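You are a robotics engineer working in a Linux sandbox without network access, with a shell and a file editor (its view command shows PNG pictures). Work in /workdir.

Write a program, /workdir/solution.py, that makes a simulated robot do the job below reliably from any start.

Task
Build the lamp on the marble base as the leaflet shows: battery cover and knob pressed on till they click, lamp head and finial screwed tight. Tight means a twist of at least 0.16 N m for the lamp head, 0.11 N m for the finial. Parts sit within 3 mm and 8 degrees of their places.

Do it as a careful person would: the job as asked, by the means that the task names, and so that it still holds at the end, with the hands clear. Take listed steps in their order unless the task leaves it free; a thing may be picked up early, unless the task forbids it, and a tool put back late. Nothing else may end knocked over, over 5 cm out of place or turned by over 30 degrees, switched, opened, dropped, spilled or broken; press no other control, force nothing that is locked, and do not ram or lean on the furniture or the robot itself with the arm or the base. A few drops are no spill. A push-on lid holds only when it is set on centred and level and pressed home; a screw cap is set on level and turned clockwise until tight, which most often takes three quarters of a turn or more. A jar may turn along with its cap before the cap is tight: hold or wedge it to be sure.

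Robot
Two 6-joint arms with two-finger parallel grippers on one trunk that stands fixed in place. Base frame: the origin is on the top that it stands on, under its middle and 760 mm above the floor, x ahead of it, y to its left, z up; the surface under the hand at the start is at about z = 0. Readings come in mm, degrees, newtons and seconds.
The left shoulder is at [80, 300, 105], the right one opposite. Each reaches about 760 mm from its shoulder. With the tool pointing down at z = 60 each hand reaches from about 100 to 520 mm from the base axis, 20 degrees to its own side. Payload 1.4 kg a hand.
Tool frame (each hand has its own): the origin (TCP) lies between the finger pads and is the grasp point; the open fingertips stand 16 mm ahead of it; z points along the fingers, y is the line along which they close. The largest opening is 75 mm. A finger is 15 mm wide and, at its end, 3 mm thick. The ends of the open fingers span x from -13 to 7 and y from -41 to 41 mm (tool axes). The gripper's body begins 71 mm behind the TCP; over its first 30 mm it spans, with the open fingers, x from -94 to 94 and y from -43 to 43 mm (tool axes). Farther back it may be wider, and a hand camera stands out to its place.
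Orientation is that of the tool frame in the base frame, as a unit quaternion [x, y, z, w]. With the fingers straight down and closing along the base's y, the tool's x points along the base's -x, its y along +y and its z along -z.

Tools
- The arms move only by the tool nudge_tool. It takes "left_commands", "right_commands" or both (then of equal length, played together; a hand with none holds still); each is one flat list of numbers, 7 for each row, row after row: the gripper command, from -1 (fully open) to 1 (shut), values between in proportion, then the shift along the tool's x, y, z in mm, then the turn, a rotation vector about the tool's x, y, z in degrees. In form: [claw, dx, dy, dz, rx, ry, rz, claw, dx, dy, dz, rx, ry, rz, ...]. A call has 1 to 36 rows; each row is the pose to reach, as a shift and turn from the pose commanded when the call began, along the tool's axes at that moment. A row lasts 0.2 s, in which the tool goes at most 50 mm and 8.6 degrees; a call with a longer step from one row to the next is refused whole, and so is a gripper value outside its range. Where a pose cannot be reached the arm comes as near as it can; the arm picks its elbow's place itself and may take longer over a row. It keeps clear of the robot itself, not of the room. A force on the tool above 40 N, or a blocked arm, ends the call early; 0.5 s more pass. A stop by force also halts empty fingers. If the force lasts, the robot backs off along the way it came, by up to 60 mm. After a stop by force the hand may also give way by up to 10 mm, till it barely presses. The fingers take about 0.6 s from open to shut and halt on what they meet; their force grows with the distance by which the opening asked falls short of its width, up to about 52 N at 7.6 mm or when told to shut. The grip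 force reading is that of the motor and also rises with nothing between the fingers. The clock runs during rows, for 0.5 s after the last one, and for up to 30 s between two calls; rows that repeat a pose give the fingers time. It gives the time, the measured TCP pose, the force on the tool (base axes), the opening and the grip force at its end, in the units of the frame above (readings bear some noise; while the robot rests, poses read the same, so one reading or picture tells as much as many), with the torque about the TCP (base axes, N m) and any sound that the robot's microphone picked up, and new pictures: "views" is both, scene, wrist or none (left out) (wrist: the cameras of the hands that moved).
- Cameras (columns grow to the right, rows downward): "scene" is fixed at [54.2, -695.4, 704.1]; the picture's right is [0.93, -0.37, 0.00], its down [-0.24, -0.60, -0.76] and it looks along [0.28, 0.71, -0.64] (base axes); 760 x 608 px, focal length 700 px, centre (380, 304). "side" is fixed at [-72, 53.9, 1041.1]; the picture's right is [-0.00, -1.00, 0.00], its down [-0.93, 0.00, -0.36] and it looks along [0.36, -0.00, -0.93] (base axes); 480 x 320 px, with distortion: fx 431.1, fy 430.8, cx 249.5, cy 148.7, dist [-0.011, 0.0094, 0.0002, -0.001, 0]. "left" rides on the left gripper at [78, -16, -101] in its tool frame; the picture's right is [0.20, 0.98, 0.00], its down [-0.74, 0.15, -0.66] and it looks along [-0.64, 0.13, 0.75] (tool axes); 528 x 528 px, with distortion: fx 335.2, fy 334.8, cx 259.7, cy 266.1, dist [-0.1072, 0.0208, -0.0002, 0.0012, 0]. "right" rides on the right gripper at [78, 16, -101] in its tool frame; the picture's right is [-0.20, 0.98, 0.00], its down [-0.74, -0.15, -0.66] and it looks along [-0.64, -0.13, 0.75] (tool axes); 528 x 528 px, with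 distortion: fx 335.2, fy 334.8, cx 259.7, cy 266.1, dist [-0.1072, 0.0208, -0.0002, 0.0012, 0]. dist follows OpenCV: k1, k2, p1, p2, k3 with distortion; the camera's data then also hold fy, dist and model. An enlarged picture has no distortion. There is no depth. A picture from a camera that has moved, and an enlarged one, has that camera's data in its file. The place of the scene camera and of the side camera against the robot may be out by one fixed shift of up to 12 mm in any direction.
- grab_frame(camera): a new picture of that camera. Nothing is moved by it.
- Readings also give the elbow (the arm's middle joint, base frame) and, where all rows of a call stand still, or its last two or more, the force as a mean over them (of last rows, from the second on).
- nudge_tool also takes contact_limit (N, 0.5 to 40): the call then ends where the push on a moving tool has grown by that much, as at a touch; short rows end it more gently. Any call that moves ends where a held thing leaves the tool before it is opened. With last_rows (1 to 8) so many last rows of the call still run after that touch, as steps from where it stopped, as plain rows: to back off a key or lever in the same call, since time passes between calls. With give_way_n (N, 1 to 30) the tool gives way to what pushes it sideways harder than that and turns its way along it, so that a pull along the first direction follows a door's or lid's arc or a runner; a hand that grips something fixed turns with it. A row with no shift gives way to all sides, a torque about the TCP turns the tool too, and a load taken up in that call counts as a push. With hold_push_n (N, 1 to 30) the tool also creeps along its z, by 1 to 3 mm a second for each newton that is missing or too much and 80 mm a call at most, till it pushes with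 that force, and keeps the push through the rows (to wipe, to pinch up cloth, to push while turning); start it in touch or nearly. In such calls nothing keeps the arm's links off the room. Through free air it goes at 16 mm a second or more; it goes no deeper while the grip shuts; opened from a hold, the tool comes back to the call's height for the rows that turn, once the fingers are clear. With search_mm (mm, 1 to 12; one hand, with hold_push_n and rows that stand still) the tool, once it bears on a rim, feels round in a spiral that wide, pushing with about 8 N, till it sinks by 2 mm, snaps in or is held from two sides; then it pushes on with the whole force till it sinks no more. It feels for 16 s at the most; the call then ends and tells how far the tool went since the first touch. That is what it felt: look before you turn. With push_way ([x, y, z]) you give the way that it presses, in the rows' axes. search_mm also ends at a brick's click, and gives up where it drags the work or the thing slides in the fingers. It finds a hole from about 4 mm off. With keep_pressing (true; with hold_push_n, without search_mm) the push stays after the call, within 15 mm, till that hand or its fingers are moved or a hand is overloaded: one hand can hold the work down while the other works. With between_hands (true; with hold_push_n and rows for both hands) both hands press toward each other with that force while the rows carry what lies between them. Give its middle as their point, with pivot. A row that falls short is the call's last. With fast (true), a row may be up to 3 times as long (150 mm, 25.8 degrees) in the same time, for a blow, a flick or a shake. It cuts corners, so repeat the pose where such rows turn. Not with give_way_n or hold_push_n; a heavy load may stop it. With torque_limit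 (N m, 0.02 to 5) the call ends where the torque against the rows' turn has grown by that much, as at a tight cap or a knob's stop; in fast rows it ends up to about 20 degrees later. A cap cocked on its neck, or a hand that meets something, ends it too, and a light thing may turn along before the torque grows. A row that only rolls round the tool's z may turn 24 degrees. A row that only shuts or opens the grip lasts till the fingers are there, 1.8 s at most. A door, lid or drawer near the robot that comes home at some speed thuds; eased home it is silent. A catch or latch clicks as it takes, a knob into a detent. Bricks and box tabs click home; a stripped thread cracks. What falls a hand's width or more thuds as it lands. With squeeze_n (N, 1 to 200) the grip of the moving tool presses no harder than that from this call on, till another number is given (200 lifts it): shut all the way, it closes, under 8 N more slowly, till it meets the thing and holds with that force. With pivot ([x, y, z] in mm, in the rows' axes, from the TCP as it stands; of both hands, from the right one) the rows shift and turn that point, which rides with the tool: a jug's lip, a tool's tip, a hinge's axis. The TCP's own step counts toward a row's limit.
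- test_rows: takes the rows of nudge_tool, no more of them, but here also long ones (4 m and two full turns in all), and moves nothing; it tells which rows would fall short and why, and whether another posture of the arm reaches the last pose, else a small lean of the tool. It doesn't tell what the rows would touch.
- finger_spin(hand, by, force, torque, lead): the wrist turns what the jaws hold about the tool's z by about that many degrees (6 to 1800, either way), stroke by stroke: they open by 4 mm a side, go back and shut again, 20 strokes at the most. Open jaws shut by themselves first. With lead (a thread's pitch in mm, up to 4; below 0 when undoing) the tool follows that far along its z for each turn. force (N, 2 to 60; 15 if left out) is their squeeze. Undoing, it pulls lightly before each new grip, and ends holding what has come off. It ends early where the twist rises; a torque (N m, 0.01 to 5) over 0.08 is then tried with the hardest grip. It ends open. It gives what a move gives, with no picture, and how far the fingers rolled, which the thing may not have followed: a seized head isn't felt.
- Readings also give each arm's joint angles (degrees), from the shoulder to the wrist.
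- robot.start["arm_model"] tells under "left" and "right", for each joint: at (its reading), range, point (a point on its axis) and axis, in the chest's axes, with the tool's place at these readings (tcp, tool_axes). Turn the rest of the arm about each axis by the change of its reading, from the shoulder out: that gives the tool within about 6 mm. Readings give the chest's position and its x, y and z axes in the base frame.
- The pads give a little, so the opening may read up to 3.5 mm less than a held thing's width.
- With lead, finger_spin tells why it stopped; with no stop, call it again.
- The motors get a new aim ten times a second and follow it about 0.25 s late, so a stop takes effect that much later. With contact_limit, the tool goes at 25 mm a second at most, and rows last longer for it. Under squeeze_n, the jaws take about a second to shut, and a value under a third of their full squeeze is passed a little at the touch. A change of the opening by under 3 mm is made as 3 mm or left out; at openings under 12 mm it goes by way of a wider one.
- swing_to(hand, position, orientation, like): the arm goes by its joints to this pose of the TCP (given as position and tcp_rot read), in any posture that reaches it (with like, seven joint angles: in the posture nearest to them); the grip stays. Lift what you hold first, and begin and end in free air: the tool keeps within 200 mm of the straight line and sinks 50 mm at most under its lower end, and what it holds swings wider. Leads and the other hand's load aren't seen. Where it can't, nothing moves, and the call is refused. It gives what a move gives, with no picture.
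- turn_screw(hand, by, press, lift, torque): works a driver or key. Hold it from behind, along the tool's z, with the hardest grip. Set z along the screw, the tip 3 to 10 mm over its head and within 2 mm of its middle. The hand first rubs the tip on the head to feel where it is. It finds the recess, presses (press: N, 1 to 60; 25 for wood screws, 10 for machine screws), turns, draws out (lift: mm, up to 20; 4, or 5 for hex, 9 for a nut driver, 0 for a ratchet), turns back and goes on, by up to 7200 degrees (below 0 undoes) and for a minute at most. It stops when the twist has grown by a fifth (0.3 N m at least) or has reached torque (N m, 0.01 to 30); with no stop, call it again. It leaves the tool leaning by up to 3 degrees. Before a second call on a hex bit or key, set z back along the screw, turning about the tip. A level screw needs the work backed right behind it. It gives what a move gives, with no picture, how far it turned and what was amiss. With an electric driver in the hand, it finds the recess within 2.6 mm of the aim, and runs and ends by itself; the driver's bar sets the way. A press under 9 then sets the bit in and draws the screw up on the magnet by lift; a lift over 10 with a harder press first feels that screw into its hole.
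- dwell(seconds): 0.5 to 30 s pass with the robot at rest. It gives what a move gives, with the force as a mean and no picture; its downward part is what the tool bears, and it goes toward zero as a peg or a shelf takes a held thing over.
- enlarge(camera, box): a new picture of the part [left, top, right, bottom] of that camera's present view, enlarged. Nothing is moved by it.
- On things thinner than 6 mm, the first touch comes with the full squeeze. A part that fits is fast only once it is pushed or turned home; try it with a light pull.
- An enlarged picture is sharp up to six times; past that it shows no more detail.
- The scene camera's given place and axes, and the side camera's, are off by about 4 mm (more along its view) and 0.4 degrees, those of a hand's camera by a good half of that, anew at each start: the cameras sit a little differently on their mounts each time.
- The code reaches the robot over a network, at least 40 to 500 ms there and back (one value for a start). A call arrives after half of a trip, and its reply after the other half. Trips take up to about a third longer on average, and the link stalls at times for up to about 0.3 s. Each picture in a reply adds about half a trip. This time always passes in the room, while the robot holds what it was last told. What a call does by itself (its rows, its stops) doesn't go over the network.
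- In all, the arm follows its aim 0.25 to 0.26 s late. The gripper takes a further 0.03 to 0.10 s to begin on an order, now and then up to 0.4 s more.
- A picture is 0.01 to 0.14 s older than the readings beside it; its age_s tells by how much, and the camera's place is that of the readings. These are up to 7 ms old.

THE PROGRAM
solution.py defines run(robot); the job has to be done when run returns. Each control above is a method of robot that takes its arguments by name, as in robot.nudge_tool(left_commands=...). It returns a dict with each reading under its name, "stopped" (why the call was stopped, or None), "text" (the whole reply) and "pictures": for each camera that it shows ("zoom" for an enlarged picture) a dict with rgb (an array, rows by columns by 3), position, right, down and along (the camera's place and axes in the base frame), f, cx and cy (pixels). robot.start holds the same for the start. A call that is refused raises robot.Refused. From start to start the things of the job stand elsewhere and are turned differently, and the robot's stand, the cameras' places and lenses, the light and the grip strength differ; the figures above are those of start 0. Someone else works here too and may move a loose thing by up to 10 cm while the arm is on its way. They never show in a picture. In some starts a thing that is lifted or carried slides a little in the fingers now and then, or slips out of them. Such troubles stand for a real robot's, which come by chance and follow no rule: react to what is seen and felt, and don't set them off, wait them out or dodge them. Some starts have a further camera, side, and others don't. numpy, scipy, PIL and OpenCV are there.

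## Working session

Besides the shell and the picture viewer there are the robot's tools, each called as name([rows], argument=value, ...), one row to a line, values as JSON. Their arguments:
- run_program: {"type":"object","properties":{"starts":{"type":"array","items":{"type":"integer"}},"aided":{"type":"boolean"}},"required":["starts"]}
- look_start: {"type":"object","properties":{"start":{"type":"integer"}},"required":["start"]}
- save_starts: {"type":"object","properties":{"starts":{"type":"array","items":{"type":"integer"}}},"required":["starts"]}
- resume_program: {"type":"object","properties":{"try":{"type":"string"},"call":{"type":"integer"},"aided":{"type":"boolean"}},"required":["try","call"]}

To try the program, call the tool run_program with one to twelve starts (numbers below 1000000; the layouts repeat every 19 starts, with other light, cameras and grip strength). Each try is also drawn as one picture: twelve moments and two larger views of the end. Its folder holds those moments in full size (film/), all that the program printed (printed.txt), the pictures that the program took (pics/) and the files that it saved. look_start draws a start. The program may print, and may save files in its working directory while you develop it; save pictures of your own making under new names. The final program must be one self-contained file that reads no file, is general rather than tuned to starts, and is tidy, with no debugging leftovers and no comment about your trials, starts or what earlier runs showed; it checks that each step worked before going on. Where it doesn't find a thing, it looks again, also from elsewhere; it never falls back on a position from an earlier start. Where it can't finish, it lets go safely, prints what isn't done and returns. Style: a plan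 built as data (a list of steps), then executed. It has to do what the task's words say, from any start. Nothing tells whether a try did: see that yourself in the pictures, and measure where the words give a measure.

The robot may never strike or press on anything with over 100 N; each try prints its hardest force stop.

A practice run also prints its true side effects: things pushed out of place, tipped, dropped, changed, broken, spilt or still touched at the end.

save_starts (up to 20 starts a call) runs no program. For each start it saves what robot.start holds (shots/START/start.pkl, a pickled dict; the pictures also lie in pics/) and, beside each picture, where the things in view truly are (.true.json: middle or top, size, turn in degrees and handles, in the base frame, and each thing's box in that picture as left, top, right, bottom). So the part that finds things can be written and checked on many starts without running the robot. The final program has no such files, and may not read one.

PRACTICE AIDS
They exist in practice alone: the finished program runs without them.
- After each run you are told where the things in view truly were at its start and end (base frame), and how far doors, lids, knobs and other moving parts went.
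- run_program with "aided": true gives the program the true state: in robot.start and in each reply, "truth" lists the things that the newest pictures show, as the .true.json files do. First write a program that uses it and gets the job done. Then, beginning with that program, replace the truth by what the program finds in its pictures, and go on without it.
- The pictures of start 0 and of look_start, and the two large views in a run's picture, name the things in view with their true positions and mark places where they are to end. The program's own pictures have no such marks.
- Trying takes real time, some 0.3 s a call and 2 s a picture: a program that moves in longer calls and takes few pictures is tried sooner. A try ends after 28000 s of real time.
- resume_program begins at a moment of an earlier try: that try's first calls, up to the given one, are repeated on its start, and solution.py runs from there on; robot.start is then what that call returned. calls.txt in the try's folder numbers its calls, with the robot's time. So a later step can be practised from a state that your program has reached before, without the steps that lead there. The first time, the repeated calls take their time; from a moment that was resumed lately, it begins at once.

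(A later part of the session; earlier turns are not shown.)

```bash
cd /workdir/dev && cat src/60* src/70*
```

```text
# ---------------------------------------------------------------- the survey

# Poses of the left hand (the right one's are their mirror images) that are above anything in the middle of the table:
# place, heading, tilt and roll.
FIRST_LOOKS = [((270, 220, 220), -35, 25, 0), ((310, 250, 235), -50, 40, 15), ((330, 210, 250), -70, 45, 0),
               ((250, 250, 265), -30, 55, -20), ((280, 130, 240), -40, 30, -25), ((230, 150, 230), -12, 38, 15)]


class Survey:
    """Calibrates the arms against what their cameras see, and finds the base and the trays."""

    def __init__(self, rig):
        self.rig, self.views = rig, []
        self.chains = [arm.chain for arm in rig.arms.values()]
        self.errors = np.zeros(2 * len(ERROR_SPREADS))

    def raise_hands(self):
        for arm in self.rig.arms.values():
            arm.glide(turned(shifted(arm.tool(), [-15, 0, 55]), [0, -14, 0], arm.tool()[:3, 3]))
            arm.follow([arm.rest])
            arm.swing(arm.rest - [0, 2, 0, 0, 0, 0])

    def first_looks(self):
        for side, sign in SIDES.items():
            arm = self.rig.arms[side]
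            for place, heading, tilt, roll in FIRST_LOOKS:
                axes = hand_axes(sign * heading, tilt) @ turn([0, 0, sign * roll])
                arm.follow([arm.chain.solve(pose(np.multiply(place, [1, sign, 1]), axes))])
                self.views.append(self.rig.look(arm))
            arm.follow([arm.rest])

    def match_features(self):
        """Calibrates on the features that the views share, and returns those with their places."""
        rows = track_features(self.views)

        def misses(values):
            set_errors(self.chains, self.views, values)
            return ray_misses(self.views, rows)[0].ravel()

        self.errors = refine(misses, np.tile(ERROR_SPREADS, 2), [30, 15, 8, 4, 2, 1, 1], self.errors, 0.1)
        miss, points = ray_misses(self.views, rows)
        good = np.linalg.norm(miss, axis=1) < 2
        good &= np.bincount(rows[:, 1].astype(int), good)[rows[:, 1].astype(int)] >= 3
        log('features', len(rows), good.sum(), np.median(np.linalg.norm(miss, axis=1)), '\n', self.errors.reshape(2, -1))  # DEV
        return rows[good], points[good]

    def find_base(self, points):
        """Finds the base by its veins, which are thick with features, and then by its edges."""
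        low = points[np.abs(points[:, 2] - SLAB_TOP) < 16]
        if len(low) < 20:
            raise Trouble("the marble base is not in sight")
        around = np.linalg.norm(low[:, None, :2] - low[:, :2], axis=2) < 80
        veins = low[around[around.sum(1).argmax()]]
        middle = np.r_[np.percentile(veins[:, :2], [5, 95], axis=0).mean(0), np.median(veins[:, 2]) - SLAB_TOP]
        found = [search(self.views, BASE, standing(middle + [x, y, 0], yaw), [12, 12, 0, 0, 0, 5], 4)
                 for x in (0, 20) for y in (-15, 15) for yaw in (-8, 0, 8)]
        frame = max(found, key=lambda frame: support(self.views, BASE, frame, 4))
        frame = search(self.views, BASE, frame, [6, 6, 4, 0, 0, 3], 2)
        log('base', middle, len(veins), frame[:3, 3], turn_of(frame), support(self.views, BASE, frame, 2))  # DEV
        self.rig.things["base"] = BASE, frame

    def find_trays(self):
        base = self.rig.things["base"][1]
        for side, (x, y) in TRAY_BESIDE_BASE.items():
            found = [search(self.views, TRAY, base @ pose([x + dx, y + dy, 0]), [15, 15, 0, 0, 0, 3], 5)
                     for dx in (-25, 0, 25) for dy in (-12, 12)]
            frame = max(found, key=lambda frame: support(self.views, TRAY, frame, 5))
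            frame = search(self.views, TRAY, frame, [8, 8, 0, 0, 0, 2], 1.5)
            log('tray', side, frame[:3, 3], turn_of(frame), (inverse(base) @ frame)[:3, 3], support(self.views, TRAY, frame, 2))  # DEV
            self.rig.things[f"{side} tray"] = TRAY, frame

    def level(self, rows, reaches):
        """Calibrates on the features and on the edges of the base and the trays, which stand level on the table."""
        names = [name for name in ("base", "left tray", "right tray") if name in self.rig.things]
        for reach in reaches:
            solids, frames = zip(*(self.rig.things[name] for name in names))
            edges = [[each.seek(reach) for each in outlines(self.views, *thing)] for thing in zip(solids, frames)]
            starts = [standing([*frame[:2, 3], 0], heading_of(frame[:3, 0])) for frame in frames]

            def misses(values):
                set_errors(self.chains, self.views, values[:len(self.errors)])
                result = [ray_misses(self.views, rows)[0].ravel()]
                for k, (x, y, yaw) in enumerate(values[len(self.errors):].reshape(-1, 3)):
                    self.rig.things[names[k]] = solids[k], moved(starts[k], np.array([x, y, 0, 0, 0, yaw]))
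                    result += [each.misses(self.rig.things[names[k]][1]) for each in edges[k]]
                return np.concatenate(result)

            worth = 0.1 * np.concatenate([np.ones(3 * len(rows))] + [0.2 * each.strength for own in edges for each in own])
            values = refine(misses, np.r_[np.tile(ERROR_SPREADS, 2), np.tile([20, 20, 3], len(names))],
                            [2 * reach, reach, reach / 3], np.r_[self.errors, np.zeros(3 * len(names))], worth)
            self.errors = self.rig.errors = values[:len(self.errors)]
        m = misses(values); log('level', np.median(np.abs(m[:3 * len(rows)])), np.median(np.abs(m[3 * len(rows):][worth[3 * len(rows):] > .01])), [(self.rig.things[n][1][:2, 3], heading_of(self.rig.things[n][1][:3, 0])) for n in names], '\n', self.errors.reshape(2, -1))  # DEV

    def fence(self):
        things = self.rig.things
        things["behind base"] = BEHIND_BASE, things["base"][1]
        for side in SIDES:
            things[f"past {side} tray"] = PAST_TRAY[side], things[f"{side} tray"][1]

    def ground(self, side):
        """Points all over a tray and the table beside it."""
        grid = np.array([[x, y, 12.0] for x in range(-210, 211, 21) for y in range(-180, 181, 20)])
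        return apply(self.rig.things[f"{side} tray"][1], grid)

    def look_over(self, arm, points, count, earlier=()):
        """Takes views that, from different sides, show the points that earlier views show least."""
        foot, blinds = arm.chain.points[0], [self.rig.things[name] for name in ("base", f"{arm.side} foot")]

        choices = []
        for _ in range(3000):
            bearing, radius, z, tilt, askew, roll = self.rig.random.uniform([-85, 170, 125, -5, -75, -12], [85, 460, 250, 30, 75, 12])
            tool = pose(foot * [1, 1, 0] + radius * way(bearing) + z * UP, hand_axes(bearing + askew, tilt) @ turn([0, 0, roll]))
            if (q := self.rig.posture(arm, tool)) is not None:
                choices.append((q, self.rig.foresee(arm, q).merits(points, blinds)))
                if len(choices) == 150:
                    break
        covered, chosen = sum((view.merits(points, blinds) for view in earlier), np.zeros(len(points))), []
        for _ in range(min(count, len(choices))):
            q, seen = choices.pop(int(np.argmax([seen @ 0.35 ** covered for _, seen in choices])))
            covered += seen
            chosen.append(q)
        log('cover', arm.side, np.percentile(covered, [2, 10, 25, 50]))  # DEV
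        views = []
        while chosen:
            self.rig.go(arm, chosen.pop(int(np.argmin([np.linalg.norm((q - arm.q) * JOINT_LEVERS) for q in chosen]))))
            views.append(self.rig.look(arm))
        return views

    def seek(self, names, place):
        """Finds parts anew: around the place where they were, and failing that all over the table."""
        things, views = self.rig.things, []
        for name in names:
            things.pop(name, None)
        arms = sorted((arm for arm in self.rig.arms.values() if not arm.load),
                      key=lambda arm: np.linalg.norm(arm.chain.points[0] - place))
        near = np.vstack([circle(radius, 12, 16, place) for radius in (15, 35, 60, 90, 120)])
        middle = apply(things["base"][1], [[x, y, 12] for x in range(-260, 121, 20) for y in range(-120, 121, 20)])
        rounds = [(arm, near, 3) for arm in arms] + [(arm, np.vstack([self.ground(arm.side), middle]), 9) for arm in arms]
        for arm, points, count in rounds:
            self.rig.go(self.rig.other(arm), self.rig.other(arm).rest)
            things["unseen"] = UNSEEN_PARTS, pose(points.mean(0) * [1, 1, 0])
            try:
                views += self.look_over(arm, points, count, views)
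            finally:
                del things["unseen"]
            names = Finder(things, views).find(names)
            if not names:
                return
        raise Trouble(f"not found: {', '.join(names)}")

    def run(self):
        things = self.rig.things
        self.raise_hands()
        self.first_looks()
        rows, points = self.match_features()
        self.find_base(points)
        self.level(rows, [4, 2.5])
        self.find_trays()
        self.fence()
        for side, arm in self.rig.arms.items():
            things["unseen"] = UNSEEN_PARTS, things[f"{side} tray"][1]
            self.views += self.look_over(arm, self.ground(side), 9, self.views)
            self.rig.go(arm, arm.rest)
        del things["unseen"]
        rows = self.match_features()[0]
        self.level(rows, [3, 2, 1.5])
        if missing := Finder(things, self.views).find(PARTS):
            self.seek(missing, things["left tray"][1][:3, 3])


# ---------------------------------------------------------------- taking and setting down

HOVER = 40.0
PLAY, EASE = 13.0, 7.0
SQUEEZE = 18.0


@dataclass
class Hold:
    """A way to hold a part: the arm, the tool's pose in the part's frame, and the part's width there."""
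    arm: Arm
    grip: np.ndarray
    width: float
    worth: float = 0.0


class Hands:
    """Takes parts up, measures how they sit in the fingers, and sets them down."""

    def __init__(self, rig):
        self.rig, self.things = rig, rig.things

    def others(self, *without):
        """What may hide a thing from a camera."""
        return [thing for name, thing in self.things.items() if name not in without and (name in PARTS or name == "base")]

    def worth(self, name, hold, frame, heights=(0, HOVER), play=PLAY):
        """How well a hold suits a part at these heights over a pose; minus infinity if it does not."""
        total = 0.0
        for height in heights:
            total += self.rig.comfort(hold.arm, shifted(frame @ hold.grip, height * UP), hold.width + play, [name])
            if total == -np.inf:
                break
        return total / len(heights)

    def holds(self, name, frame):
        """The ways in which a part at that pose can be taken from above."""
        found = []
        for arm, (grip, width, cost) in itertools.product(self.rig.arms.values(), PARTS[name].grips(frame)):
            hold = Hold(arm, grip, width)
            hold.worth = self.worth(name, hold, frame) - 0.7 * cost
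            if hold.worth > -np.inf:
                found.append(hold)
        return found

    def locate(self, arm, name, span):
        """Measures a part's pose, near where it is thought to be, in a close view."""
        part, frame, others = PARTS[name], self.things[name][1], self.others(name)
        view = self.rig.look_closely(arm, apply(frame, part.solid.middle), 2 * part.solid.bound + 2 * span + 10)
        yaw = float(part.period > 0 or lean_of(frame) > 20)
        start = search([view], part.solid, frame, [span, span, 0, 0, 0, 0], 0.7, others, view.pose[:3, :3])
        seen = fit([view], part.solid, frame, [2, 2, 1.5, 0, 0, 4 * yaw], [1.5, 1, 0.6], others, start)
        sure = support([view], part.solid, seen, 0.4, others)
        log('    locate', name, (seen - frame)[:3, 3], turn_of(seen @ inverse(frame)), 'support', round(sure, 2)); show(view, [(part.solid, seen)])  # DEV
        if sure < BARELY_SEEN:
            raise Lost(name, frame[:3, 3])
        self.things[name] = part.solid, seen
        return seen

    def close(self, name, hold, squeeze=SQUEEZE):
        hold.arm.set_opening(0, squeeze_n=squeeze)
        if not -4.5 < hold.arm.opening - hold.width < 2.5:
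            raise Trouble(f"the fingers missed the {name}")

    def take(self, name, hold):
        arm, part = hold.arm, PARTS[name]
        arm.asked_opening = min(hold.width + PLAY, WIDEST)
        self.rig.go(arm, arm.chain.solve(shifted(self.things[name][1] @ hold.grip, HOVER * UP)))
        arm.glide(shifted(self.locate(arm, name, 5) @ hold.grip, 1.5 * UP))
        arm.settle(self.locate(arm, name, 2) @ hold.grip, PAD, (1.3, 1.2, 1.5, 2))
        self.close(name, hold)
        arm.load, arm.weight = (part.solid, inverse(arm.tool()) @ self.things.pop(name)[1]), part.weight
        arm.glide(shifted(arm.tool(), HOVER * UP))
        self.inspect(arm, name)

    def inspect(self, arm, name):
        """Measures how the part sits in the fingers."""
        solid, held = arm.load
        frame, axes = arm.tool() @ held, arm.tool()[:3, :3]
        view = self.rig.look_closely(arm, apply(frame, solid.middle), 2 * solid.bound + 14)
        start = search([view], solid, frame, [4, 3, 4, 0, 0, 0], 0.7, axes=axes)
        seen = fit([view], solid, frame, [2, 1.5, 2, 1, 5, 1], [1.5, 1, 0.6], (), start, axes)
        sure = support([view], solid, seen, 0.4)
        log('    inspect', name, (seen - frame)[:3, 3] @ axes, turn_of(seen @ inverse(frame)) @ axes, 'held y', apply(inverse(arm.tool()) @ seen, solid.middle)[1].round(2), 'support', round(sure, 2)); show(view, [(solid, seen)])  # DEV
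        if sure < BARELY_SEEN:
            raise Trouble(f"the {name} is not in the fingers as it should be")
        arm.load = solid, inverse(arm.tool()) @ seen

    def set_down(self, name, hold, frame, settled):
        """Puts the held part on the table at a pose, from which it comes to rest in another."""
        arm, tool = hold.arm, frame @ inverse(hold.arm.load[1])
        self.rig.go(arm, arm.chain.solve(shifted(tool, 0.8 * HOVER * UP)))
        arm.glide(shifted(tool, 2 * UP))
        arm.settle(tool, PAD, (4, 1.2, 2.5, 4), 3)
        self.let_go(name, hold, settled, PLAY)

    def let_go(self, name, hold, frame, play=EASE):
        self.things[name] = PARTS[name].solid, frame
        hold.arm.load, hold.arm.weight = None, 0.0
        hold.arm.set_opening(hold.width + play)
        self.back_off(hold.arm)

    def back_off(self, arm):
        """Draws the hand up and back, in the plane of its fingers, to where it has the most room."""
        tool = arm.tool()
        back = unit(np.cross(UP, tool[:3, 1]))
        ways = [arm.line(shifted(tool, rise * UP + draw * back)) for rise, draw in ((45, 0), (42, 25), (32, 42), (20, 50), (8, 55))]
        gaps = [([self.rig.gap(arm, q) for q in way], way) for way in ways if way]
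        if not gaps:
            raise Trouble(f"the {arm.side} hand cannot back off")
        arm.follow(max(gaps, key=lambda each: each[0][-1] + 20 * min(*each[0], 1))[1], 25)
```

```bash
cd /workdir/dev && cat src/80*; cat e3.py harness.py build.py lg.sh sq.sh ed.py t16.py
```

```text
# ---------------------------------------------------------------- building the lamp

STATIONS = [(-140, 0), (-165, 30), (-165, -30), (-110, 50), (-110, -50), (-200, 0)]
APPROACH = 12.0
EASY = -25.0


@dataclass
class Step:
    """A part, its seat in the frame of the base, and how it gets there."""
    name: str
    seat: tuple
    guide: str          # the thing that it goes onto or into
    gates: tuple        # the heights of its foot at which it has to be lined up with the guide
    finish: str = "rest"


class Builder:
    def __init__(self, rig, survey):
        self.rig, self.survey, self.things, self.hands = rig, survey, rig.things, Hands(rig)
        self.drift = {side: np.zeros(3) for side in SIDES}
        self.built = ["base"]

    def seat(self, step, yaw=0.0, height=None):
        return self.things["base"][1] @ standing([*step.seat[:2], step.seat[2] if height is None else height], yaw)

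    def best_way(self, step, frame, known):
        """The worth of the best way to take a part from a pose straight to its seat, the hold, and its turn there."""
        def worth(hold, yaw):
            gate = self.seat(step, yaw, step.gates[-1])
            key = hold.arm.side, *(gate @ hold.grip)[:3].round(2).ravel()
            if key not in known:
                heights = step.gates[0] - step.gates[-1] + APPROACH, -8
                known[key] = self.hands.worth(step.name, hold, gate, heights, EASE)
            return known[key]

        def whole(hold, yaw):
            twist = 0.5 * worth(hold, yaw - 45) if step.finish == "screw" else 0
            return hold.worth + worth(hold, yaw) + twist, hold, yaw

        yaws = np.arange(0, 360, PARTS[step.name].period or 15)
        ways = itertools.starmap(whole, itertools.product(self.hands.holds(step.name, frame), yaws))
        return max(ways, key=lambda way: way[0], default=(-np.inf, None, 0))

    def best_relay(self, step, known):
        """The worth of the best way by a free place on the table, the hold, and the poses to let go and to rest in."""
        part, frame = PARTS[step.name], self.things[step.name][1]
        holds, lying = self.hands.holds(step.name, frame), lean_of(frame) > 40
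        lean = np.degrees(np.arctan2(frame[2, 1], frame[2, 2]))
        manners = [(0, np.copysign(rest, lean)) for rest in (12, 24, 33)] + [(lean, lean)] if lying else [(0, 0)]
        best = -np.inf, None, None, None
        for place in floor_under(self.things, apply(self.things["base"][1], np.c_[STATIONS, np.zeros(len(STATIONS))])):
            @functools.cache
            def onward(yaw, lean):
                return self.best_way(step, part.resting(place, yaw, lean), known)[0]

            for (rest, release), yaw in itertools.product(manners, range(0, 360, 30 if lying or part.period else 360)):
                settled = part.resting(place, yaw, rest)
                if clearance([(part.solid, settled)], [thing for name, thing in self.things.items() if name != step.name]) < 12:
                    continue
                for hold in sorted(holds, key=lambda hold: -hold.worth)[:16 if lying else 4]:
                    for spin in range(0, 360, 360 if lying or part.period else 30):
                        let_go = part.resting(place, yaw + spin, release)
                        worth = hold.worth + self.hands.worth(step.name, hold, let_go) - ((release - rest) / 12) ** 2
                        if worth / 2 > best[0] and (worth := worth / 2 + onward(yaw, rest)) > best[0]:
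                            best = worth, hold, let_go, settled
            if best[0] > EASY - 5:
                break
        return best

    def fetch(self, step):
        """Takes a part so that it can go to its seat, if need be after setting it down elsewhere first."""
        known = {}
        for relays in range(3):
            worth, hold, yaw = self.best_way(step, self.things[step.name][1], known)
            relay = self.best_relay(step, known) if worth < (-np.inf, EASY)[relays == 0] or worth == -np.inf else (-np.inf,)
            log('  way', worth, hold and (hold.arm.side, round(180 - lean_of(hold.grip)), round(hold.worth, 1)), 'relay', relay[0])  # DEV
            if max(worth, relay[0]) == -np.inf:
                break
            hold = relay[1] if relay[0] > worth else hold
            self.make_room(hold.arm, shifted(self.things[step.name][1] @ hold.grip, HOVER * UP))
            self.hands.take(step.name, hold)
            if relay[0] <= worth:
                return hold, yaw
            self.make_room(hold.arm, relay[2] @ hold.grip)
            self.hands.set_down(step.name, *relay[1:])
        raise Trouble(f"no grip takes the {step.name} to its seat")

    def make_room(self, arm, *tools):
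        """Sends the other arm to rest if it is near where this one is going."""
        other = self.rig.other(arm)
        links = [link for tool in tools if (q := arm.chain.solve(tool)) is not None for link in arm.links(q)]
        if clearance(links, other.links(other.q), 100) < ELBOW_ROOM + 20:
            self.rig.go(other, other.rest)

    def watch(self, arm, step, goal):
        """Puts the other hand where it sees the part and its guide from another side."""
        watcher, solid, guide = self.rig.other(arm), PARTS[step.name].solid, self.things[step.guide]
        point, others = goal[:3, 3], self.hands.others(step.name)
        own = unit((point - self.rig.foresee(arm, arm.q).eye)[:2])

        def merit(view):
            sight = unit(point - view.eye)
            shown = (Outline(view, solid, goal, others),
                     Outline(view, *guide, others + [(solid, goal)],
                             lambda points: np.linalg.norm(apply(guide[1], points) - point, axis=1) < solid.bound + 20))
            across = np.prod([edges.lengths @ edges.normals[:, 0] ** 2 for edges in shown])
            return abs(own[0] * sight[1] - own[1] * sight[0]) * np.sqrt(across) * view.inside(view.project(point), 70)

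        self.rig.go(watcher, self.rig.vantage(watcher, point, merit))

    def views(self, step, frame, guide, arms=None):
        """Close views of a part at the lamp, with each camera's place set right by what is built already."""
        solid, views = PARTS[step.name].solid, []
        for arm in arms or self.rig.arms.values():
            view = self.rig.look_closely(arm, apply(frame, solid.middle) - 12 * UP, 2 * solid.bound + 45)
            view.pose = shifted(view.pose, self.drift[arm.side])
            self.drift[arm.side] += anchor(view, [self.things[name] for name in self.built], self.things[guide],
                                           self.hands.others(step.name) + [(solid, frame)])
            views.append(view)
        return views

    def measure(self, arm, step):
        """Measures the held part against its guide with both cameras."""
        solid, held = arm.load
        frame, axes, others = arm.tool() @ held, arm.tool()[:3, :3], self.hands.others()
        views = self.views(step, frame, step.guide)
        start = search(views, solid, frame, [5, 5, 5, 0, 0, 0], 0.9, others)
        seen = fit(views, solid, start, [2, 2, 2, 1, 3, 1], [1.5, 1, 0.6], others, axes=axes)
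        sure = [support([view], solid, seen, 0.4, others) for view in views]
        log('    measure', (seen - frame)[:3, 3], turn_of(seen @ inverse(frame)), 'support', np.round(sure, 2), 'off', (inverse(self.seat(step, 0, 0)) @ seen)[:3, 3], 'lean', round(lean_of(seen), 1), self.drift); [show(view, [(solid, seen), self.things[step.guide]]) for view in views]  # DEV
        if max(sure) < BARELY_SEEN:
            raise Trouble(f"the {step.name} is not in the fingers as it should be")
        arm.load = solid, inverse(arm.tool()) @ seen
        return seen

    def aim(self, step, yaw, height):
        """The part's pose at a height on the axis of its guide."""
        goal, guide = self.seat(step, yaw, height), self.things[step.guide][1]
        if step.guide != "base":
            goal[:2, 3] = (guide[:3, 3] + (height - guide[2, 3]) * guide[:3, 2])[:2]
        return goal

    def bring(self, arm, step, goal, sideways=0.45, height=1.6, tries=8):
        """Settles the held part on a pose."""
        held, heading = arm.load[1], 0.8 if PARTS[step.name].period == 180 else 3.0
        return arm.settle(goal @ inverse(held), held[:3, 3], (sideways, height, 1.3, heading), tries)

    def enter(self, hold, step, yaw):
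        """Lines the held part up at each gate and lowers it a little way past the last one."""
        arm, above = hold.arm, self.aim(step, yaw, step.gates[0] + APPROACH)
        self.make_room(arm, above @ hold.grip)
        self.rig.go(arm, arm.chain.solve(above @ inverse(arm.load[1])))
        self.watch(arm, step, self.aim(step, yaw, step.gates[0] + 3))
        self.drift = {side: np.zeros(3) for side in SIDES}
        self.measure(arm, step)
        over = self.aim(step, yaw, step.gates[-1] + 3.5)
        arm.glide(over @ inverse(arm.load[1]), 15)
        for _ in range(3):
            self.bring(arm, step, over)
            if np.linalg.norm((self.measure(arm, step) - over)[:2, 3]) < 1.0:
                break
        self.bring(arm, step, over)
        self.bring(arm, step, shifted(over, -4 * UP), 0.7, 1.5, 4)
        self.bring(arm, step, shifted(over, -8 * UP), 1.5, 2.0, 2)

    def lower(self, arm, step, yaw):
        """Lowers the part till it is seated or the palm comes near the rod."""
        goal = self.aim(step, yaw, step.seat[2]) @ inverse(arm.load[1])
        while clearance([(PALM, goal), (CAMERA, goal)], self.things.values()) < 4 and goal[2, 3] < arm.tool()[2, 3]:
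            goal = shifted(goal, 2 * UP)
        arm.glide(goal, 12, free=False)
        log('    lowered', (inverse(self.seat(step)) @ arm.tool() @ arm.load[1])[:3, 3], 'wanted', (inverse(self.seat(step)) @ goal @ arm.load[1])[:3, 3])  # DEV

    def press(self, arm, step, yaw):
        """Pushes the held part down, harder and harder, till it clicks."""
        arm.set_opening(0, squeeze_n=45)
        q = arm.chain.solve(self.aim(step, yaw, step.seat[2]) @ inverse(arm.load[1]), arm.q)
        for force in (5, 10, 15, 20, 25, 30, 35):
            if "click" in arm.sounds:
                break
            arm.send([q + arm.pushing(q, -share * force * UP) for share in (0.9, 1, 1, 1)])
            seen = inverse(self.seat(step, yaw)) @ arm.tool() @ arm.load[1]; log('    press', force, seen[:3, 3], turn_of(seen), arm.sounds)  # DEV
        arm.send([q + arm.pushing(q, -share * force * UP) for share in (0.7, 0.4, 0.1, 0, 0)])

    def check(self, step, yaw):
        """Measures how far a part is from its seat."""
        part, seat, others = PARTS[step.name], self.seat(step, yaw), self.hands.others(step.name)
        views = self.views(step, seat, step.guide)
        start = search(views, part.solid, seat, [2, 2, 6, 0, 0, 20 * (part.period == 45)], 0.9, others)
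        seen = fit(views, part.solid, start, [1, 1, 2, 1, 1, 5 * (part.period > 0)], [1.5, 1, 0.6], others)
        log('    CHECK', step.name, (seen - seat)[:3, 3], turn_of(seen @ inverse(seat)), [round(support([view], part.solid, seen, 0.4, others), 2) for view in views]); [show(view, [(part.solid, seen), self.things['base']]) for view in views]  # DEV
        self.things[step.name] = part.solid, seen

    def do(self, step):
        hold, yaw = self.fetch(step)
        hold.arm.sounds = ""
        self.enter(hold, step, yaw)
        self.lower(hold.arm, step, yaw)
        if step.finish == "press":
            self.press(hold.arm, step, yaw)
        self.hands.let_go(step.name, hold, self.seat(step, yaw))
        self.check(step, yaw)
        self.built.append(step.name)


STUD_TOP = 242.0
PLAN = [
    Step("battery pack", (*WELL, 18), "base", (SLAB_TOP,)),
    Step("dimmer knob", (*STEM, 30), "base", (38.5,), "press"),
    Step("battery cover", (*WELL, 30), "base", (40,), "press"),
    Step("column foot", (0, 0, 30), "base", (ROD_TOP,)),
    Step("clear block", (0, 0, 42), "base", (ROD_TOP,)),
    Step("first ring", (0, 0, 68), "base", (ROD_TOP,)),
    Step("amber block", (0, 0, 78), "base", (ROD_TOP,)),
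    Step("second ring", (0, 0, 102), "base", (ROD_TOP,)),
    Step("green block", (0, 0, 112), "base", (ROD_TOP,)),
    Step("third ring", (0, 0, 132), "base", (ROD_TOP,)),
    Step("red bead", (0, 0, 142), "base", (ROD_TOP,)),
    Step("lamp head", (0, 0, 160), "base", (ROD_TOP,), "screw"),
    Step("diffuser tube", (0, 0, 175.5), "lamp head", (STUD_TOP, 181.5)),
    Step("lampshade", (0, 0, 145.5), "lamp head", (STUD_TOP, 166)),
    Step("finial", (0, 0, 232.5), "lamp head", (STUD_TOP,), "screw"),
]
JOBS = {6: [0, 1, 2], 2: [0, 1], 3: [3, 4, 5], 1: [11], 10: [1, 3]}
def run(robot):
    b, ck = restore(robot)
    try:
        for k in JOBS[ck['layout']]:
            log('STEP', PLAN[k].name); b.do(PLAN[k]); snapshot(b, k + 1)
    except Exception: log(traceback.format_exc()); print(traceback.format_exc()[-200:])
import base64, zlib, traceback
class Spy:
    def __init__(s, r, start, n): s.r = r; s.start = start; s.Refused = r.Refused; s.n = n
    def __getattr__(s, name):
        def f(**k):
            s.n += 1; return getattr(s.r, name)(**k)
        return f
ARM_KEYS = 'q slack opening asked_opening command lag breakaway weight'.split()
def solid_of(n):
    return PARTS[n].solid if n in PARTS else {'base': BASE, 'mast': MAST, 'behind base': BEHIND_BASE}.get(n) or (ARM_FOOT if 'foot' in n else PAST_TRAY[n.split()[1]] if 'past' in n else TRAY)
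def snapshot(b, step, **more):
    rig = b.rig; n = rig.robot.n; start = rig.robot.start
    start = {**start, 'pictures': {c: {**p, 'rgb': np.zeros_like(p['rgb'])} for c, p in start['pictures'].items() if c in SIDES}}
    open(f'ck{n}.pkl', 'wb').write(zlib.compress(pickle.dumps(dict(start=start, errors=rig.errors, things={n: f for n, (_, f) in rig.things.items()}, step=step, calls=n, more=more, built=b.built, drift=b.drift,
                     arms={s: {**{k: getattr(a, k) for k in ARM_KEYS}, 'load': a.load and ([n for n in PARTS if PARTS[n].solid is a.load[0]][0], a.load[1])} for s, a in rig.arms.items()}))))
    log('CHECKPOINT', n, 'next step', step, list(more), 'wall', round(time.time() - T0), 'cpu', round(time.process_time()))
def restore(robot):
    if isinstance(CK, list):
        ck = min(CK, key=lambda c: np.abs(np.subtract(c['key'], robot.start['left_position'] + robot.start['right_position'])).sum())
        rig = Rig(Spy(robot, robot.start, 0))
    else:
        ck = CK; rig = Rig(Spy(robot, ck['start'], ck['calls']))
    s = Survey(rig); b = Builder(rig, s); rig.errors = s.errors = ck['errors']
    pickle.dump(rig.robot.start, open('start.pkl', 'wb'))
    set_errors(s.chains, [], rig.errors)
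    rig.things.update({n: (solid_of(n), f) for n, f in ck['things'].items()}); s.fence()
    if 'arms' in ck:
        b.built, b.drift = ck['built'], ck['drift']
        for side, a in rig.arms.items():
            for k in ARM_KEYS: setattr(a, k, ck['arms'][side][k])
            load = ck['arms'][side]['load']; a.load = load and (PARTS[load[0]].solid, load[1])
    else: s.raise_hands()
    return b, ck
T0 = time.time()
import glob,sys,re,base64,zlib,pickle
"""python3 dev/build.py [final | exp.py [checkpoint.pkl]]; without a checkpoint the 19 stored surveys are embedded"""
src=''.join(open(f).read() for f in sorted(glob.glob('/workdir/dev/src/*.py')))
arg=sys.argv[1] if len(sys.argv)>1 else ''
if arg=='final':
    src=''.join(l for l in src.splitlines(True) if not l.rstrip().endswith('# DEV'))
elif arg:
    src+='\n\n'+open('/workdir/dev/harness.py').read()+open('/workdir/dev/'+arg).read()
    if len(sys.argv)>2:raw=open(sys.argv[2],'rb').read();c=pickle.loads(zlib.decompress(raw));print('calls',c['calls'],'step',c['step'])
    else:
        L=[];ld=lambda f:pickle.load(open(f,'rb'))
        for k in range(19):
            st=ld('/workdir/runs/'+('009' if k in(0,2,13) else '010' if k<10 else '011')+f'_start{k}/start.pkl');T=ld(f'/workdir/dev/cal/found{k}.pkl')
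            T.setdefault('lampshade',dict(ld('/workdir/dev/cal/parts.pkl')[k])['lampshade'])
            L.append(dict(key=st['left_position']+st['right_position'],errors=ld(f'/workdir/dev/cal/{k}.pkl')[0],things=T,step=0,layout=k))
        raw=zlib.compress(pickle.dumps(L))
    src+='\nCK = pickle.loads(zlib.decompress(base64.b64decode(%r)))\n'%base64.b64encode(raw).decode()
compile(src,'solution.py','exec');open('/workdir/solution.py','w').write(src);print(len(src.splitlines()),'lines')
#!/bin/bash
# digest of a log: lg.sh RUN [extra grep -v pattern]
awk '/^ +tap /{t++;next} /settle miss/{m=$0;next} /follow short|picture [0-9]/{next} /^ +send /{if($0!~/stopped|reach|sound|click|thud|crack/)next} {if(m){print "   ["t+0" taps]"m;m="";t=0} print}' /workdir/runs/$1/log.txt | /workdir/dev/sq.sh | sed -E "s/\{'left'.*//" | grep -vE "${2:-^$}" | cut -c1-${W:-210}
#!/bin/bash
# squeeze numbers in a log
sed -E 's/ +/ /g; s/\[ /[/g; s/ \]/]/g; s/np.float64//g'
def sub(p,*pairs):
    import glob
    p=glob.glob('/workdir/dev/src/'+p+'*')[0] if p[0].isdigit() else p
    s=open(p).read()
    for a,b in zip(pairs[::2],pairs[1::2]):
        if isinstance(a,tuple):
            i=s.index(a[0]);j=s.index(a[1],i) if a[1] else len(s);s=s[:i]+b+s[j:]
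        else:
            assert s.count(a)==1,(p,a,s.count(a));s=s.replace(a,b)
    open(p,'w').write(s)
from data import *
class Fake:
    Refused=Exception
def offline(k):
    A.keep=lambda *a:None
    r=Fake();r.start=pickle.load(open('/workdir/runs/'+RUNS[k]+'/start.pkl','rb'));rig=Rig(r);s=Survey(rig)
    set_errors(s.chains,[],pickle.load(open(f'cal/{k}.pkl','rb'))[0]);T=pickle.load(open(f'cal/found{k}.pkl','rb'))
    T.setdefault('lampshade',dict(pickle.load(open('cal/parts.pkl','rb'))[k])['lampshade'])
    rig.things.update({n:(PARTS[n].solid if n in PARTS else BASE if n=='base' else TRAY,f) for n,f in T.items()});s.fence()
    for a in rig.arms.values():a.q=a.rest
    return rig,s
if __name__=='__main__':
  for k in map(int,sys.argv[1:]):
    rig,s=offline(k);b=Builder(rig,s);out='';t0=time.time()
    for step in PLAN:
        known={};w,h,yaw=b.best_way(step,b.things[step.name][1],known);n=step.name.split()
        out+=f' {n[0][:3]}{n[-1][0]}'+(f' {h.arm.side[0]}{180-lean_of(h.grip):.0f} {-w:.0f}' if w>-np.inf else ' NONE')
        if w<EASY:
            r=b.best_relay(step,known);out+=f'(relay {-r[0]:.0f}'
            if r[1]:w,h,yaw=b.best_way(step,r[3],known);out+=f' {r[1].arm.side[0]}>{h.arm.side[0]}{180-lean_of(h.grip):.0f}'
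            out+=')'
        b.things[step.name]=PARTS[step.name].solid,b.seat(step);out+=','
    print(k,round(time.time()-t0),out,flush=True)
```

```bash
cd /workdir/dev && ls ../runs; ls ../runs/013_start2; ./lg.sh 013_start2 | tail -40; cat ../runs/013_start2/printed.txt | tail -20
```

```text
002_start5
003_start5
004_start5
005_start5
006_start0
006_start5
007_start5
008_start5
009_start0
009_start13
009_start2
010_start1
010_start3
010_start4
010_start5
010_start6
010_start7
010_start8
010_start9
011_start10
011_start11
011_start12
011_start14
011_start15
011_start16
011_start17
011_start18
012_start6
013_start1
013_start10
013_start2
013_start3
013_start6
calls.txt
film
film.png
log.txt
pics
printed.txt
solution.py
start.pkl
v002.jpg
v003.jpg
v004.jpg
views.pkl
STEP battery pack
 way -inf ('left', 124, (-5.4)) relay -24.459017278120683
 locate battery pack [1.7 0.51 1.49] [0. 0. 0.27] support 0.82
 locate battery pack [1.02 0.4 0.42] [-0. -0. 0.04] support 0.82
 [1 taps] settle miss [-0.25 -0.06 -0.13 0.41 0.24 0.16]
 fingers left 31.1 51.5 17.3 [173.07 442.04 20.26] 
 inspect battery pack [-0.26 -0.05 -0.17] [-0.13 -0.15 0.07] held y -0.28 support 0.81
 send left 9 41.7 [321.59 153.94 116.3] lag [11.54 10.81 -2.41 -15.15 -1.46 12.12] F [1.9, -1.2, 2.7] 51.5 stopped in row 5 (left hand): the arm was blocked (forearm on something outside); the commanded pose is
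Traceback (most recent call last):
 File "solution.py", line 1729, in run
 log('STEP', PLAN[k].name); b.do(PLAN[k]); snapshot(b, k + 1)
 ~~~~^^^^^^^^^
 File "solution.py", line 1659, in do
 hold, yaw = self.fetch(step)
 ~~~~~~~~~~^^^^^^
 File "solution.py", line 1549, in fetch
 self.hands.set_down(step.name, *relay[1:])
 ~~~~~~~~~~~~~~~~~~~^^^^^^^^^^^^^^^^^^^^^^^
 File "solution.py", line 1442, in set_down
 self.rig.go(arm, arm.chain.solve(shifted(tool, 0.8 * HOVER * UP)))
 ~~~~~~~~~~~^^^^^^^^^^^^^^^^^^^^^^^^^^^^^^^^^^^^^^^^^^^^^^^^^^^^^^^
 File "solution.py", line 1074, in go
 arm.follow(self.route(arm, goal), 28.0 if arm.load else 40.0)
 ~~~~~~~~~~^^^^^^^^^^^^^^^^^^^^^^^^^^^^^^^^^^^^^^^^^^^^^^^^^^^
 File "solution.py", line 743, in follow
 self.send([*commands, commands[-1]], **options)
 ~~~~~~~~~^^^^^^^^^^^^^^^^^^^^^^^^^^^^^^^^^^^^^^
 File "solution.py", line 706, in send
 raise Trouble(f"the {self.side} arm was stopped: {self.reply['stopped']}")
<run_path>.Trouble: the left arm was stopped: stopped in row 5 (left hand): the arm was blocked (forearm on something outside); the commanded pose is now the measured one
d: {self.reply['stopped']}")
<run_path>.Trouble: the left arm was stopped: stopped in row 5 (left hand): the arm was blocked (forearm on something outside); the commanded pose is now the measured one
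```

```bash
cd /workdir/dev && W=250 ./lg.sh 013_start6 'anchor' | tail -70
```

```text
STEP battery pack
 way -14.074342420690376 ('left', 15, (-4.4)) relay -inf
 locate battery pack [-0.63 1.3 -0.4] [0. 0. 0.1] support 0.73
 locate battery pack [0.18 0.25 0.66] [0. 0. -0.02] support 0.73
 [2 taps] settle miss [-0.6 -0.08 -1.12 -0.04 0.25 -0.02]
 fingers left 26.3 19.4 16.0 [278.15 308.83 36.49] 
 inspect battery pack [1.33 -0.01 -0.91] [-1.04 1.03 -0.05] held y 0.5 support 0.7
 measure [1.58 -0.55 -3.48] [-0.39 -0.42 -0.47] support [0.63 0.66] off [0.42 -3.27 30.69] lean 0.8 
 [0 taps] settle miss [-0.41 -0.27 -0.08 0.01 0.12 -0.13]
 measure [0.36 -0.22 0.88] [-0.04 -0.43 0.17] support [0.67 0.69] off [0.77 -0.03 34.46] lean 0.5 
 [3 taps] settle miss [-0.24 -0.18 -2.06 -0.44 -0.1 -0.18]
 lowered [0.53 -0.13 7.72] wanted [0. 0. 0.]
 fingers left 58.3 27.4 0.0 [398.62 -23. 59.47] 
 CHECK battery pack [0.06 1.14 6.18] [2.05 -0.3 0.56] [(0.5), (0.74)]
CHECKPOINT 31 next step 1 [] wall 106 cpu 9
STEP dimmer knob
 way -12.206287553681204 ('left', 8, (-5.5)) relay -inf
 locate dimmer knob [0. 0.49 0.44] [0. 0. 0.] support 0.42
 locate dimmer knob [0.22 0.18 0.17] [0. 0. 0.] support 0.46
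 [0 taps] settle miss [-1.09 0.33 -1.19 -0.22 0.47 0.12]
 fingers left 74.7 23.3 16.0 [234.07 337.65 27.32] 
 inspect dimmer knob [-0.46 -0.55 0.64] [-0.14 -0.27 0.02] held y 0.19 support 0.54
 measure [0.85 -1.44 -2.46] [-0.44 0.52 -0.] support [0.49 0.48] off [-0.39 -1.9 46.88] lean 0.8 
 [2 taps] settle miss [-0.37 -0.5 0.57 0.11 -0.12 0.14]
 measure [0.53 0.51 0.31] [0.11 -0.03 0.02] support [0.48 0.43] off [1.02 0.89 41.74] lean 0.1 
 [3 taps] settle miss [0.01 0.02 0.13 0.32 -0.33 0.64]
 measure [-0.46 -0.11 0.06] [-0.02 0.1 0.02] support [0.48 0.43] off [-0.48 -0.08 41.93] lean 0.5 
 [8 taps] settle miss [0.12 -0.51 -1.51 -0.18 -0.9 -0.39]
 lowered [0.43 0.99 2.19] wanted [0. -0. -0.]
 fingers left 118.4 22.8 39.8 [386.86 81.68 56.22] 
 press 5 [-0.65 0.89 1.57] [-0.12 -0.03 0.37] 
 press 10 [-1.34 0.82 0.27] [-0.15 0.19 0.37] 
 press 15 [-2.24 0.46 -0.77] [-0.16 0.44 0.33] 
 press 20 [-2.41 0.29 -2.57] [-0.18 0.65 0.21] 
 press 25 [-4.65 0.04 -4.51] [-0.23 1.1 0.21] 
 press 30 [-6. -0.07 -9.14] [-0.32 1.84 0.22] 
 press 35 [-6.52 -0.09 -13.25] [-0.38 2.39 0.22] 
 fingers left 131.4 30.7 0.0 [385.8 81.74 51.09] 
 CHECK dimmer knob [-0.36 -0.27 0.52] [0.56 -0.53 0.] [(0.49), (0.46)]
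CHECKPOINT 74 next step 2 [] wall 292 cpu 21
STEP battery cover
 way -15.846837907620285 ('left', 15, (-4.4)) relay -inf
 locate battery cover [0.34 -0.31 -0.12] [-0. -0. -0.09] support 0.78
 locate battery cover [0.27 -0.46 0.22] [-0. -0. 0.17] support 0.8
 [0 taps] settle miss [-0.21 -0.66 -1.15 -0.25 -0.06 0.23]
 fingers left 147.1 28.8 17.4 [284.84 226.39 26.78] 
 inspect battery cover [0.05 0.24 0.07] [0.02 -0.45 0.06] held y 0.1 support 0.81
 measure [0.95 0.29 -2.98] [-0.22 0.17 0.62] support [0.35 0.74] off [-2.56 1.34 46.22] lean 0.8 
 [1 taps] settle miss [0.29 -0.14 -0.98 -0. 0.09 -0.13]
 measure [0.22 -0.07 0.36] [0.05 0.07 -0.03] support [0.76 0.72] off [-0.06 0.08 44.84] lean 0.1 
 [3 taps] settle miss [-0.23 -0.04 -3.62 -0.19 0.09 -0.07]
 lowered [0.13 0.32 1.27] wanted [-0. 0. 0.]
 fingers left 177.5 28.3 39.5 [396.39 -22.94 55.28] 
 press 5 [-0.12 -0.33 1.] [-0.13 0.15 0.07] 
 press 10 [0.24 -0.86 0.2] [-0.27 0.06 -0.02] 
 press 15 [0.59 -1.34 -1.14] [-0.43 -0.08 -0.02] 
 press 20 [1.27 -2.22 -3.3] [-0.71 -0.3 -0.02] 
 press 25 [2.4 -3.66 -5.86] [-1.08 -0.6 -0.01] 
 press 30 [2.66 -4.12 -8.18] [-1.34 -0.79 -0.1] 
 press 35 [3.24 -4.75 -12.79] [-1.79 -1.17 -0.11] 
 fingers left 190.3 36.2 0.1 [395.64 -21.95 51.1] 
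 CHECK battery cover [-0.03 0.57 0.81] [-0.74 -0.08 -0.89] [(0.8), (0.71)]
CHECKPOINT 106 next step 3 [] wall 414 cpu 30
```

View /workdir/runs/013_start2/film.png

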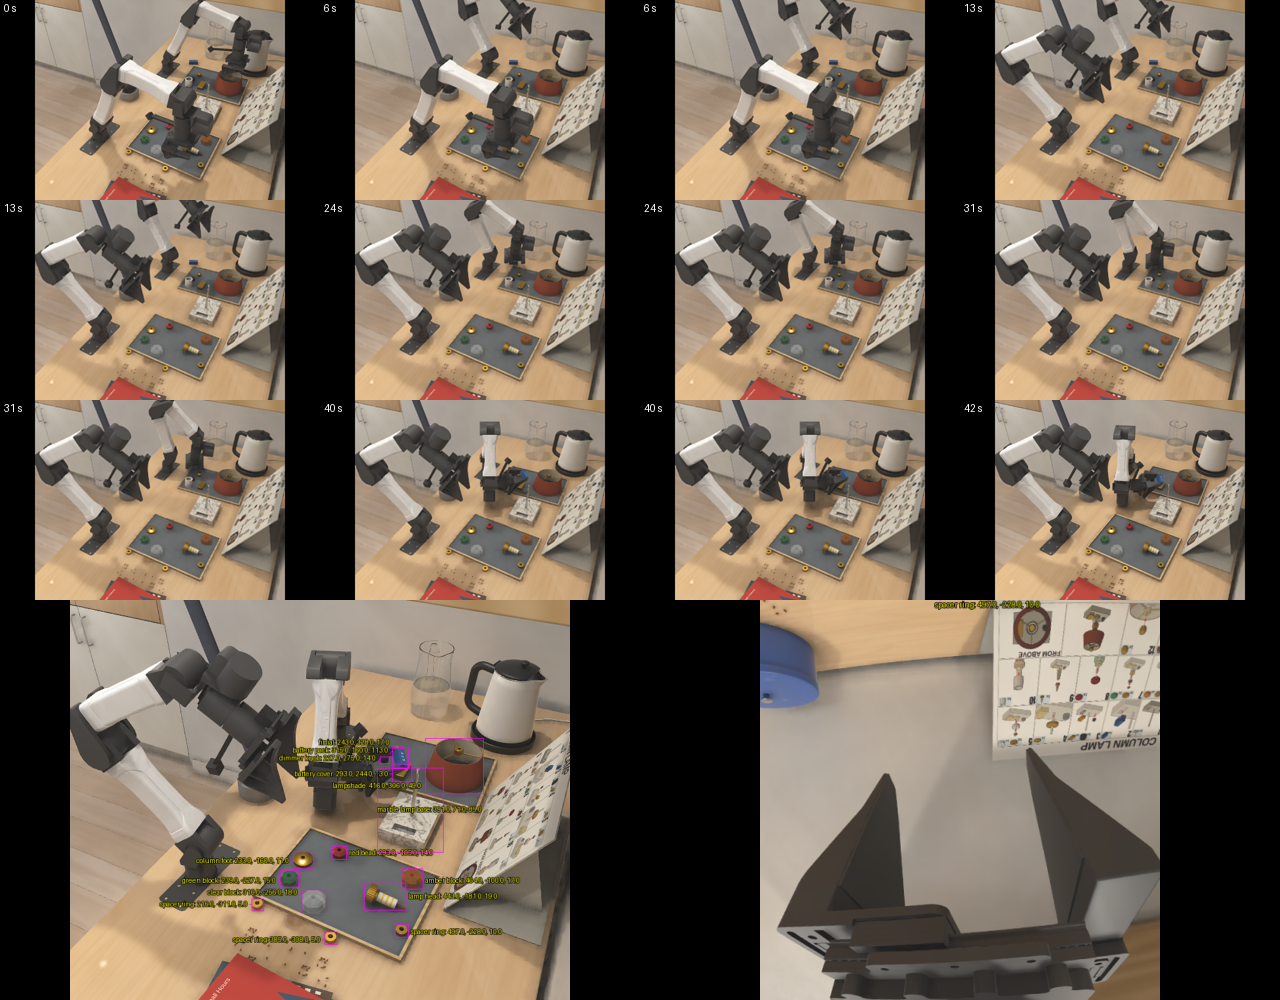

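```bash
cd /workdir/dev && tail -45 ../runs/013_start6/calls.txt | cut -c1-250; python3 -c "
import pickle
s=pickle.load(open('../runs/013_start6/start.pkl','rb'));print(s.keys());print(s['text'])"
```

```text
62 118.4 s nudge_tool
63 119.9 s nudge_tool
64 121.3 s nudge_tool
65 122.8 s nudge_tool
66 124.2 s nudge_tool
67 125.7 s nudge_tool
68 127.1 s nudge_tool
69 128.5 s nudge_tool
70 130.2 s nudge_tool
71 131.4 s nudge_tool
72 133.5 s nudge_tool
73 133.7 s enlarge
74 133.9 s enlarge
75 141.6 s nudge_tool
76 141.7 s enlarge
77 143.9 s nudge_tool
78 144.1 s enlarge
79 147.1 s nudge_tool
80 149.1 s nudge_tool
81 149.2 s enlarge
82 156.8 s nudge_tool
83 160.1 s nudge_tool
84 165.3 s enlarge
85 165.6 s enlarge
86 167.4 s nudge_tool
87 168.9 s nudge_tool
88 169.0 s enlarge
89 169.3 s enlarge
90 171.1 s nudge_tool
91 172.6 s nudge_tool
92 174.0 s nudge_tool
93 175.7 s nudge_tool
94 177.5 s nudge_tool
95 179.0 s nudge_tool
96 180.4 s nudge_tool
97 181.8 s nudge_tool
98 183.3 s nudge_tool
99 184.7 s nudge_tool
100 186.2 s nudge_tool
101 187.6 s nudge_tool
102 189.3 s nudge_tool
103 190.3 s nudge_tool
104 192.8 s nudge_tool
105 193.0 s enlarge
106 193.2 s enlarge
dict_keys(['stopped', 'text', 'time_s', 'left_position', 'left_tcp_rot', 'left_wrist_force', 'left_torque', 'left_opening', 'left_grip_force', 'left_joint angles', 'left_elbow', 'right_position', 'right_tcp_rot', 'right_wrist_force', 'right_torque', 'right_opening', 'right_grip_force', 'right_joint angles', 'right_elbow', 'chest position', 'chest axes', 'pictures', 'arm_model'])
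time_s: 0.0
left_position: [398.1, 294.0, 112.7]
left_tcp_rot: [-0.004, 1.0, -0.007, -0.005]
left_wrist_force: [1.1, -0.2, -0.3]
left_torque: [0.0, -0.04, -0.01]
left_opening: 74.9
left_grip_force: 0.1
left_joint angles: [0.5, 25.2, 0.0, 76.6, 78.8, 89.2, 1.0]
left_elbow: [193.0, 299.0, 344.0]
right_position: [397.5, -293.3, 121.0]
right_tcp_rot: [0.004, 1.0, 0.006, -0.011]
right_wrist_force: [0.2, -0.3, 0.0]
right_torque: [0.01, -0.01, 0.01]
right_opening: 74.9
right_grip_force: 0.0
right_joint angles: [0.7, 25.9, 0.0, 73.9, 81.5, 89.3, 1.1]
right_elbow: [195.0, -297.9, 343.0]
chest position: [-0.1, -0.1, 105.0]
chest axes: [[1.0, 0.0, 0.0], [0.0, 1.0, 0.0], [0.0, 0.0, 1.0]]
```

```bash
cd /workdir/dev && grep -il 'thud\|click\|sound\|heard' ../runs/*/log.txt ../runs/*/printed.txt; grep -i 'thud\|click\|sound\|heard' ../runs/*/log.txt | cut -c1-60,150-420 | head; W=200 ./lg.sh 013_start10 | tail -42
```

```text
 fingers left 62.9 22.8 41.0 [385.91 4.33 56.34] 
 press 5 [-0.16 0.64 0.55] [-0.13 -0.28 -0.] 
 press 10 [0.25 0.54 -0.42] [-0.08 -0.4 0.02] 
 press 15 [0.91 0.84 -2.18] [0.03 -0.6 0.02] 
 press 20 [1.12 0.53 -3.01] [-0.01 -0.7 0.02] 
 press 25 [2.12 1.71 -4.83] [0.27 -0.93 0.02] 
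 press 30 [2.73 2.35 -7.65] [0.59 -1.21 0.03] 
 press 35 [3.2 2.41 -11.04] [0.8 -1.49 0.03] 
 fingers left 75.3 30.7 0.1 [386.01 5.73 53.83] 
 anchor [-1.37 0.91 0.] support 0.65
 anchor [0.12 0.08 -0.] support 0.52
 CHECK dimmer knob [-0.19 0.2 0.25] [0.62 -0.25 -0.] [(0.48), (0.48)]
CHECKPOINT 40 next step 2 [] wall 175 cpu 14
STEP column foot
 way -11.2806626876367 ('right', 40, (-6.5)) relay -inf
 locate column foot [-1.39 -1.57 0.95] [0. -0. -0.] support 0.76
 locate column foot [-0.87 -0.59 -0.17] [0. -0. -0.] support 0.58
 [1 taps] settle miss [0.72 0.51 -0.27 0.31 -0.31 0.03]
 fingers right 91.8 42.9 15.3 [223.42 -301.66 23.42] 
 inspect column foot [0.24 0.58 -0.36] [0.28 -0.12 -0.23] held y 0.6 support 0.71
 anchor [-0.1 0.09 -0.] support 0.72
 anchor [0.46 -0.01 0.] support 0.51
 measure [2.91 1.79 -0.34] [0.89 -1.09 0.1] support [0.63 0.74] off [0.37 -0.17 174.44] lean 0.4 
 [6 taps] settle miss [-0.3 -0.18 -0.09 -0.46 -0.48 0.35]
 anchor [-0. 0.1 -0.] support 0.72
 anchor [0.39 -1.62 0.] support 0.5
 measure [2.78 -2.89 -0.65] [-0.62 0.59 -0.02] support [0.71 0.18] off [3.05 -2.74 172.94] lean 1.1 
 [4 taps] settle miss [0.5 -0.22 0.15 1.21 -0.59 -0.82]
 anchor [-0.28 1.59 -0.] support 0.7
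 anchor [-0.92 -0.7 0.] support 0.5
 measure [3.7 -4.62 -0.76] [0.37 -0.21 0.01] support [0.67 0.14] off [3.16 -4.43 172.59] lean 0.9 
 [4 taps] settle miss [0.32 -0.1 0.39 0.13 -0.98 -2.02]
 anchor [-0.3 1.55 0.] support 0.69
 anchor [1.76 0.15 0.] support 0.52
 measure [1.98 -2.17 -0.17] [0.33 -0.6 -0.01] support [0.63 0.12] off [1.64 -2.08 172.93] lean 0.4 
 [8 taps] settle miss [-2.14 -2.58 -2.59 -0.6 -0.66 -1.78]
 lowered [10.91 12.8 47.94] wanted [0. 0. 38.]
 fingers right 154.0 50.8 0.0 [378.56 -35.43 92.43] 
 anchor [0.17 -0.33 0.] support 0.58
 anchor [-0.23 2.18 0.] support 0.46
 CHECK column foot [-1.89 2.86 -6.68] [0.09 0.11 0.] [0.0, (0.15)]
CHECKPOINT 88 next step 4 [] wall 336 cpu 21
```

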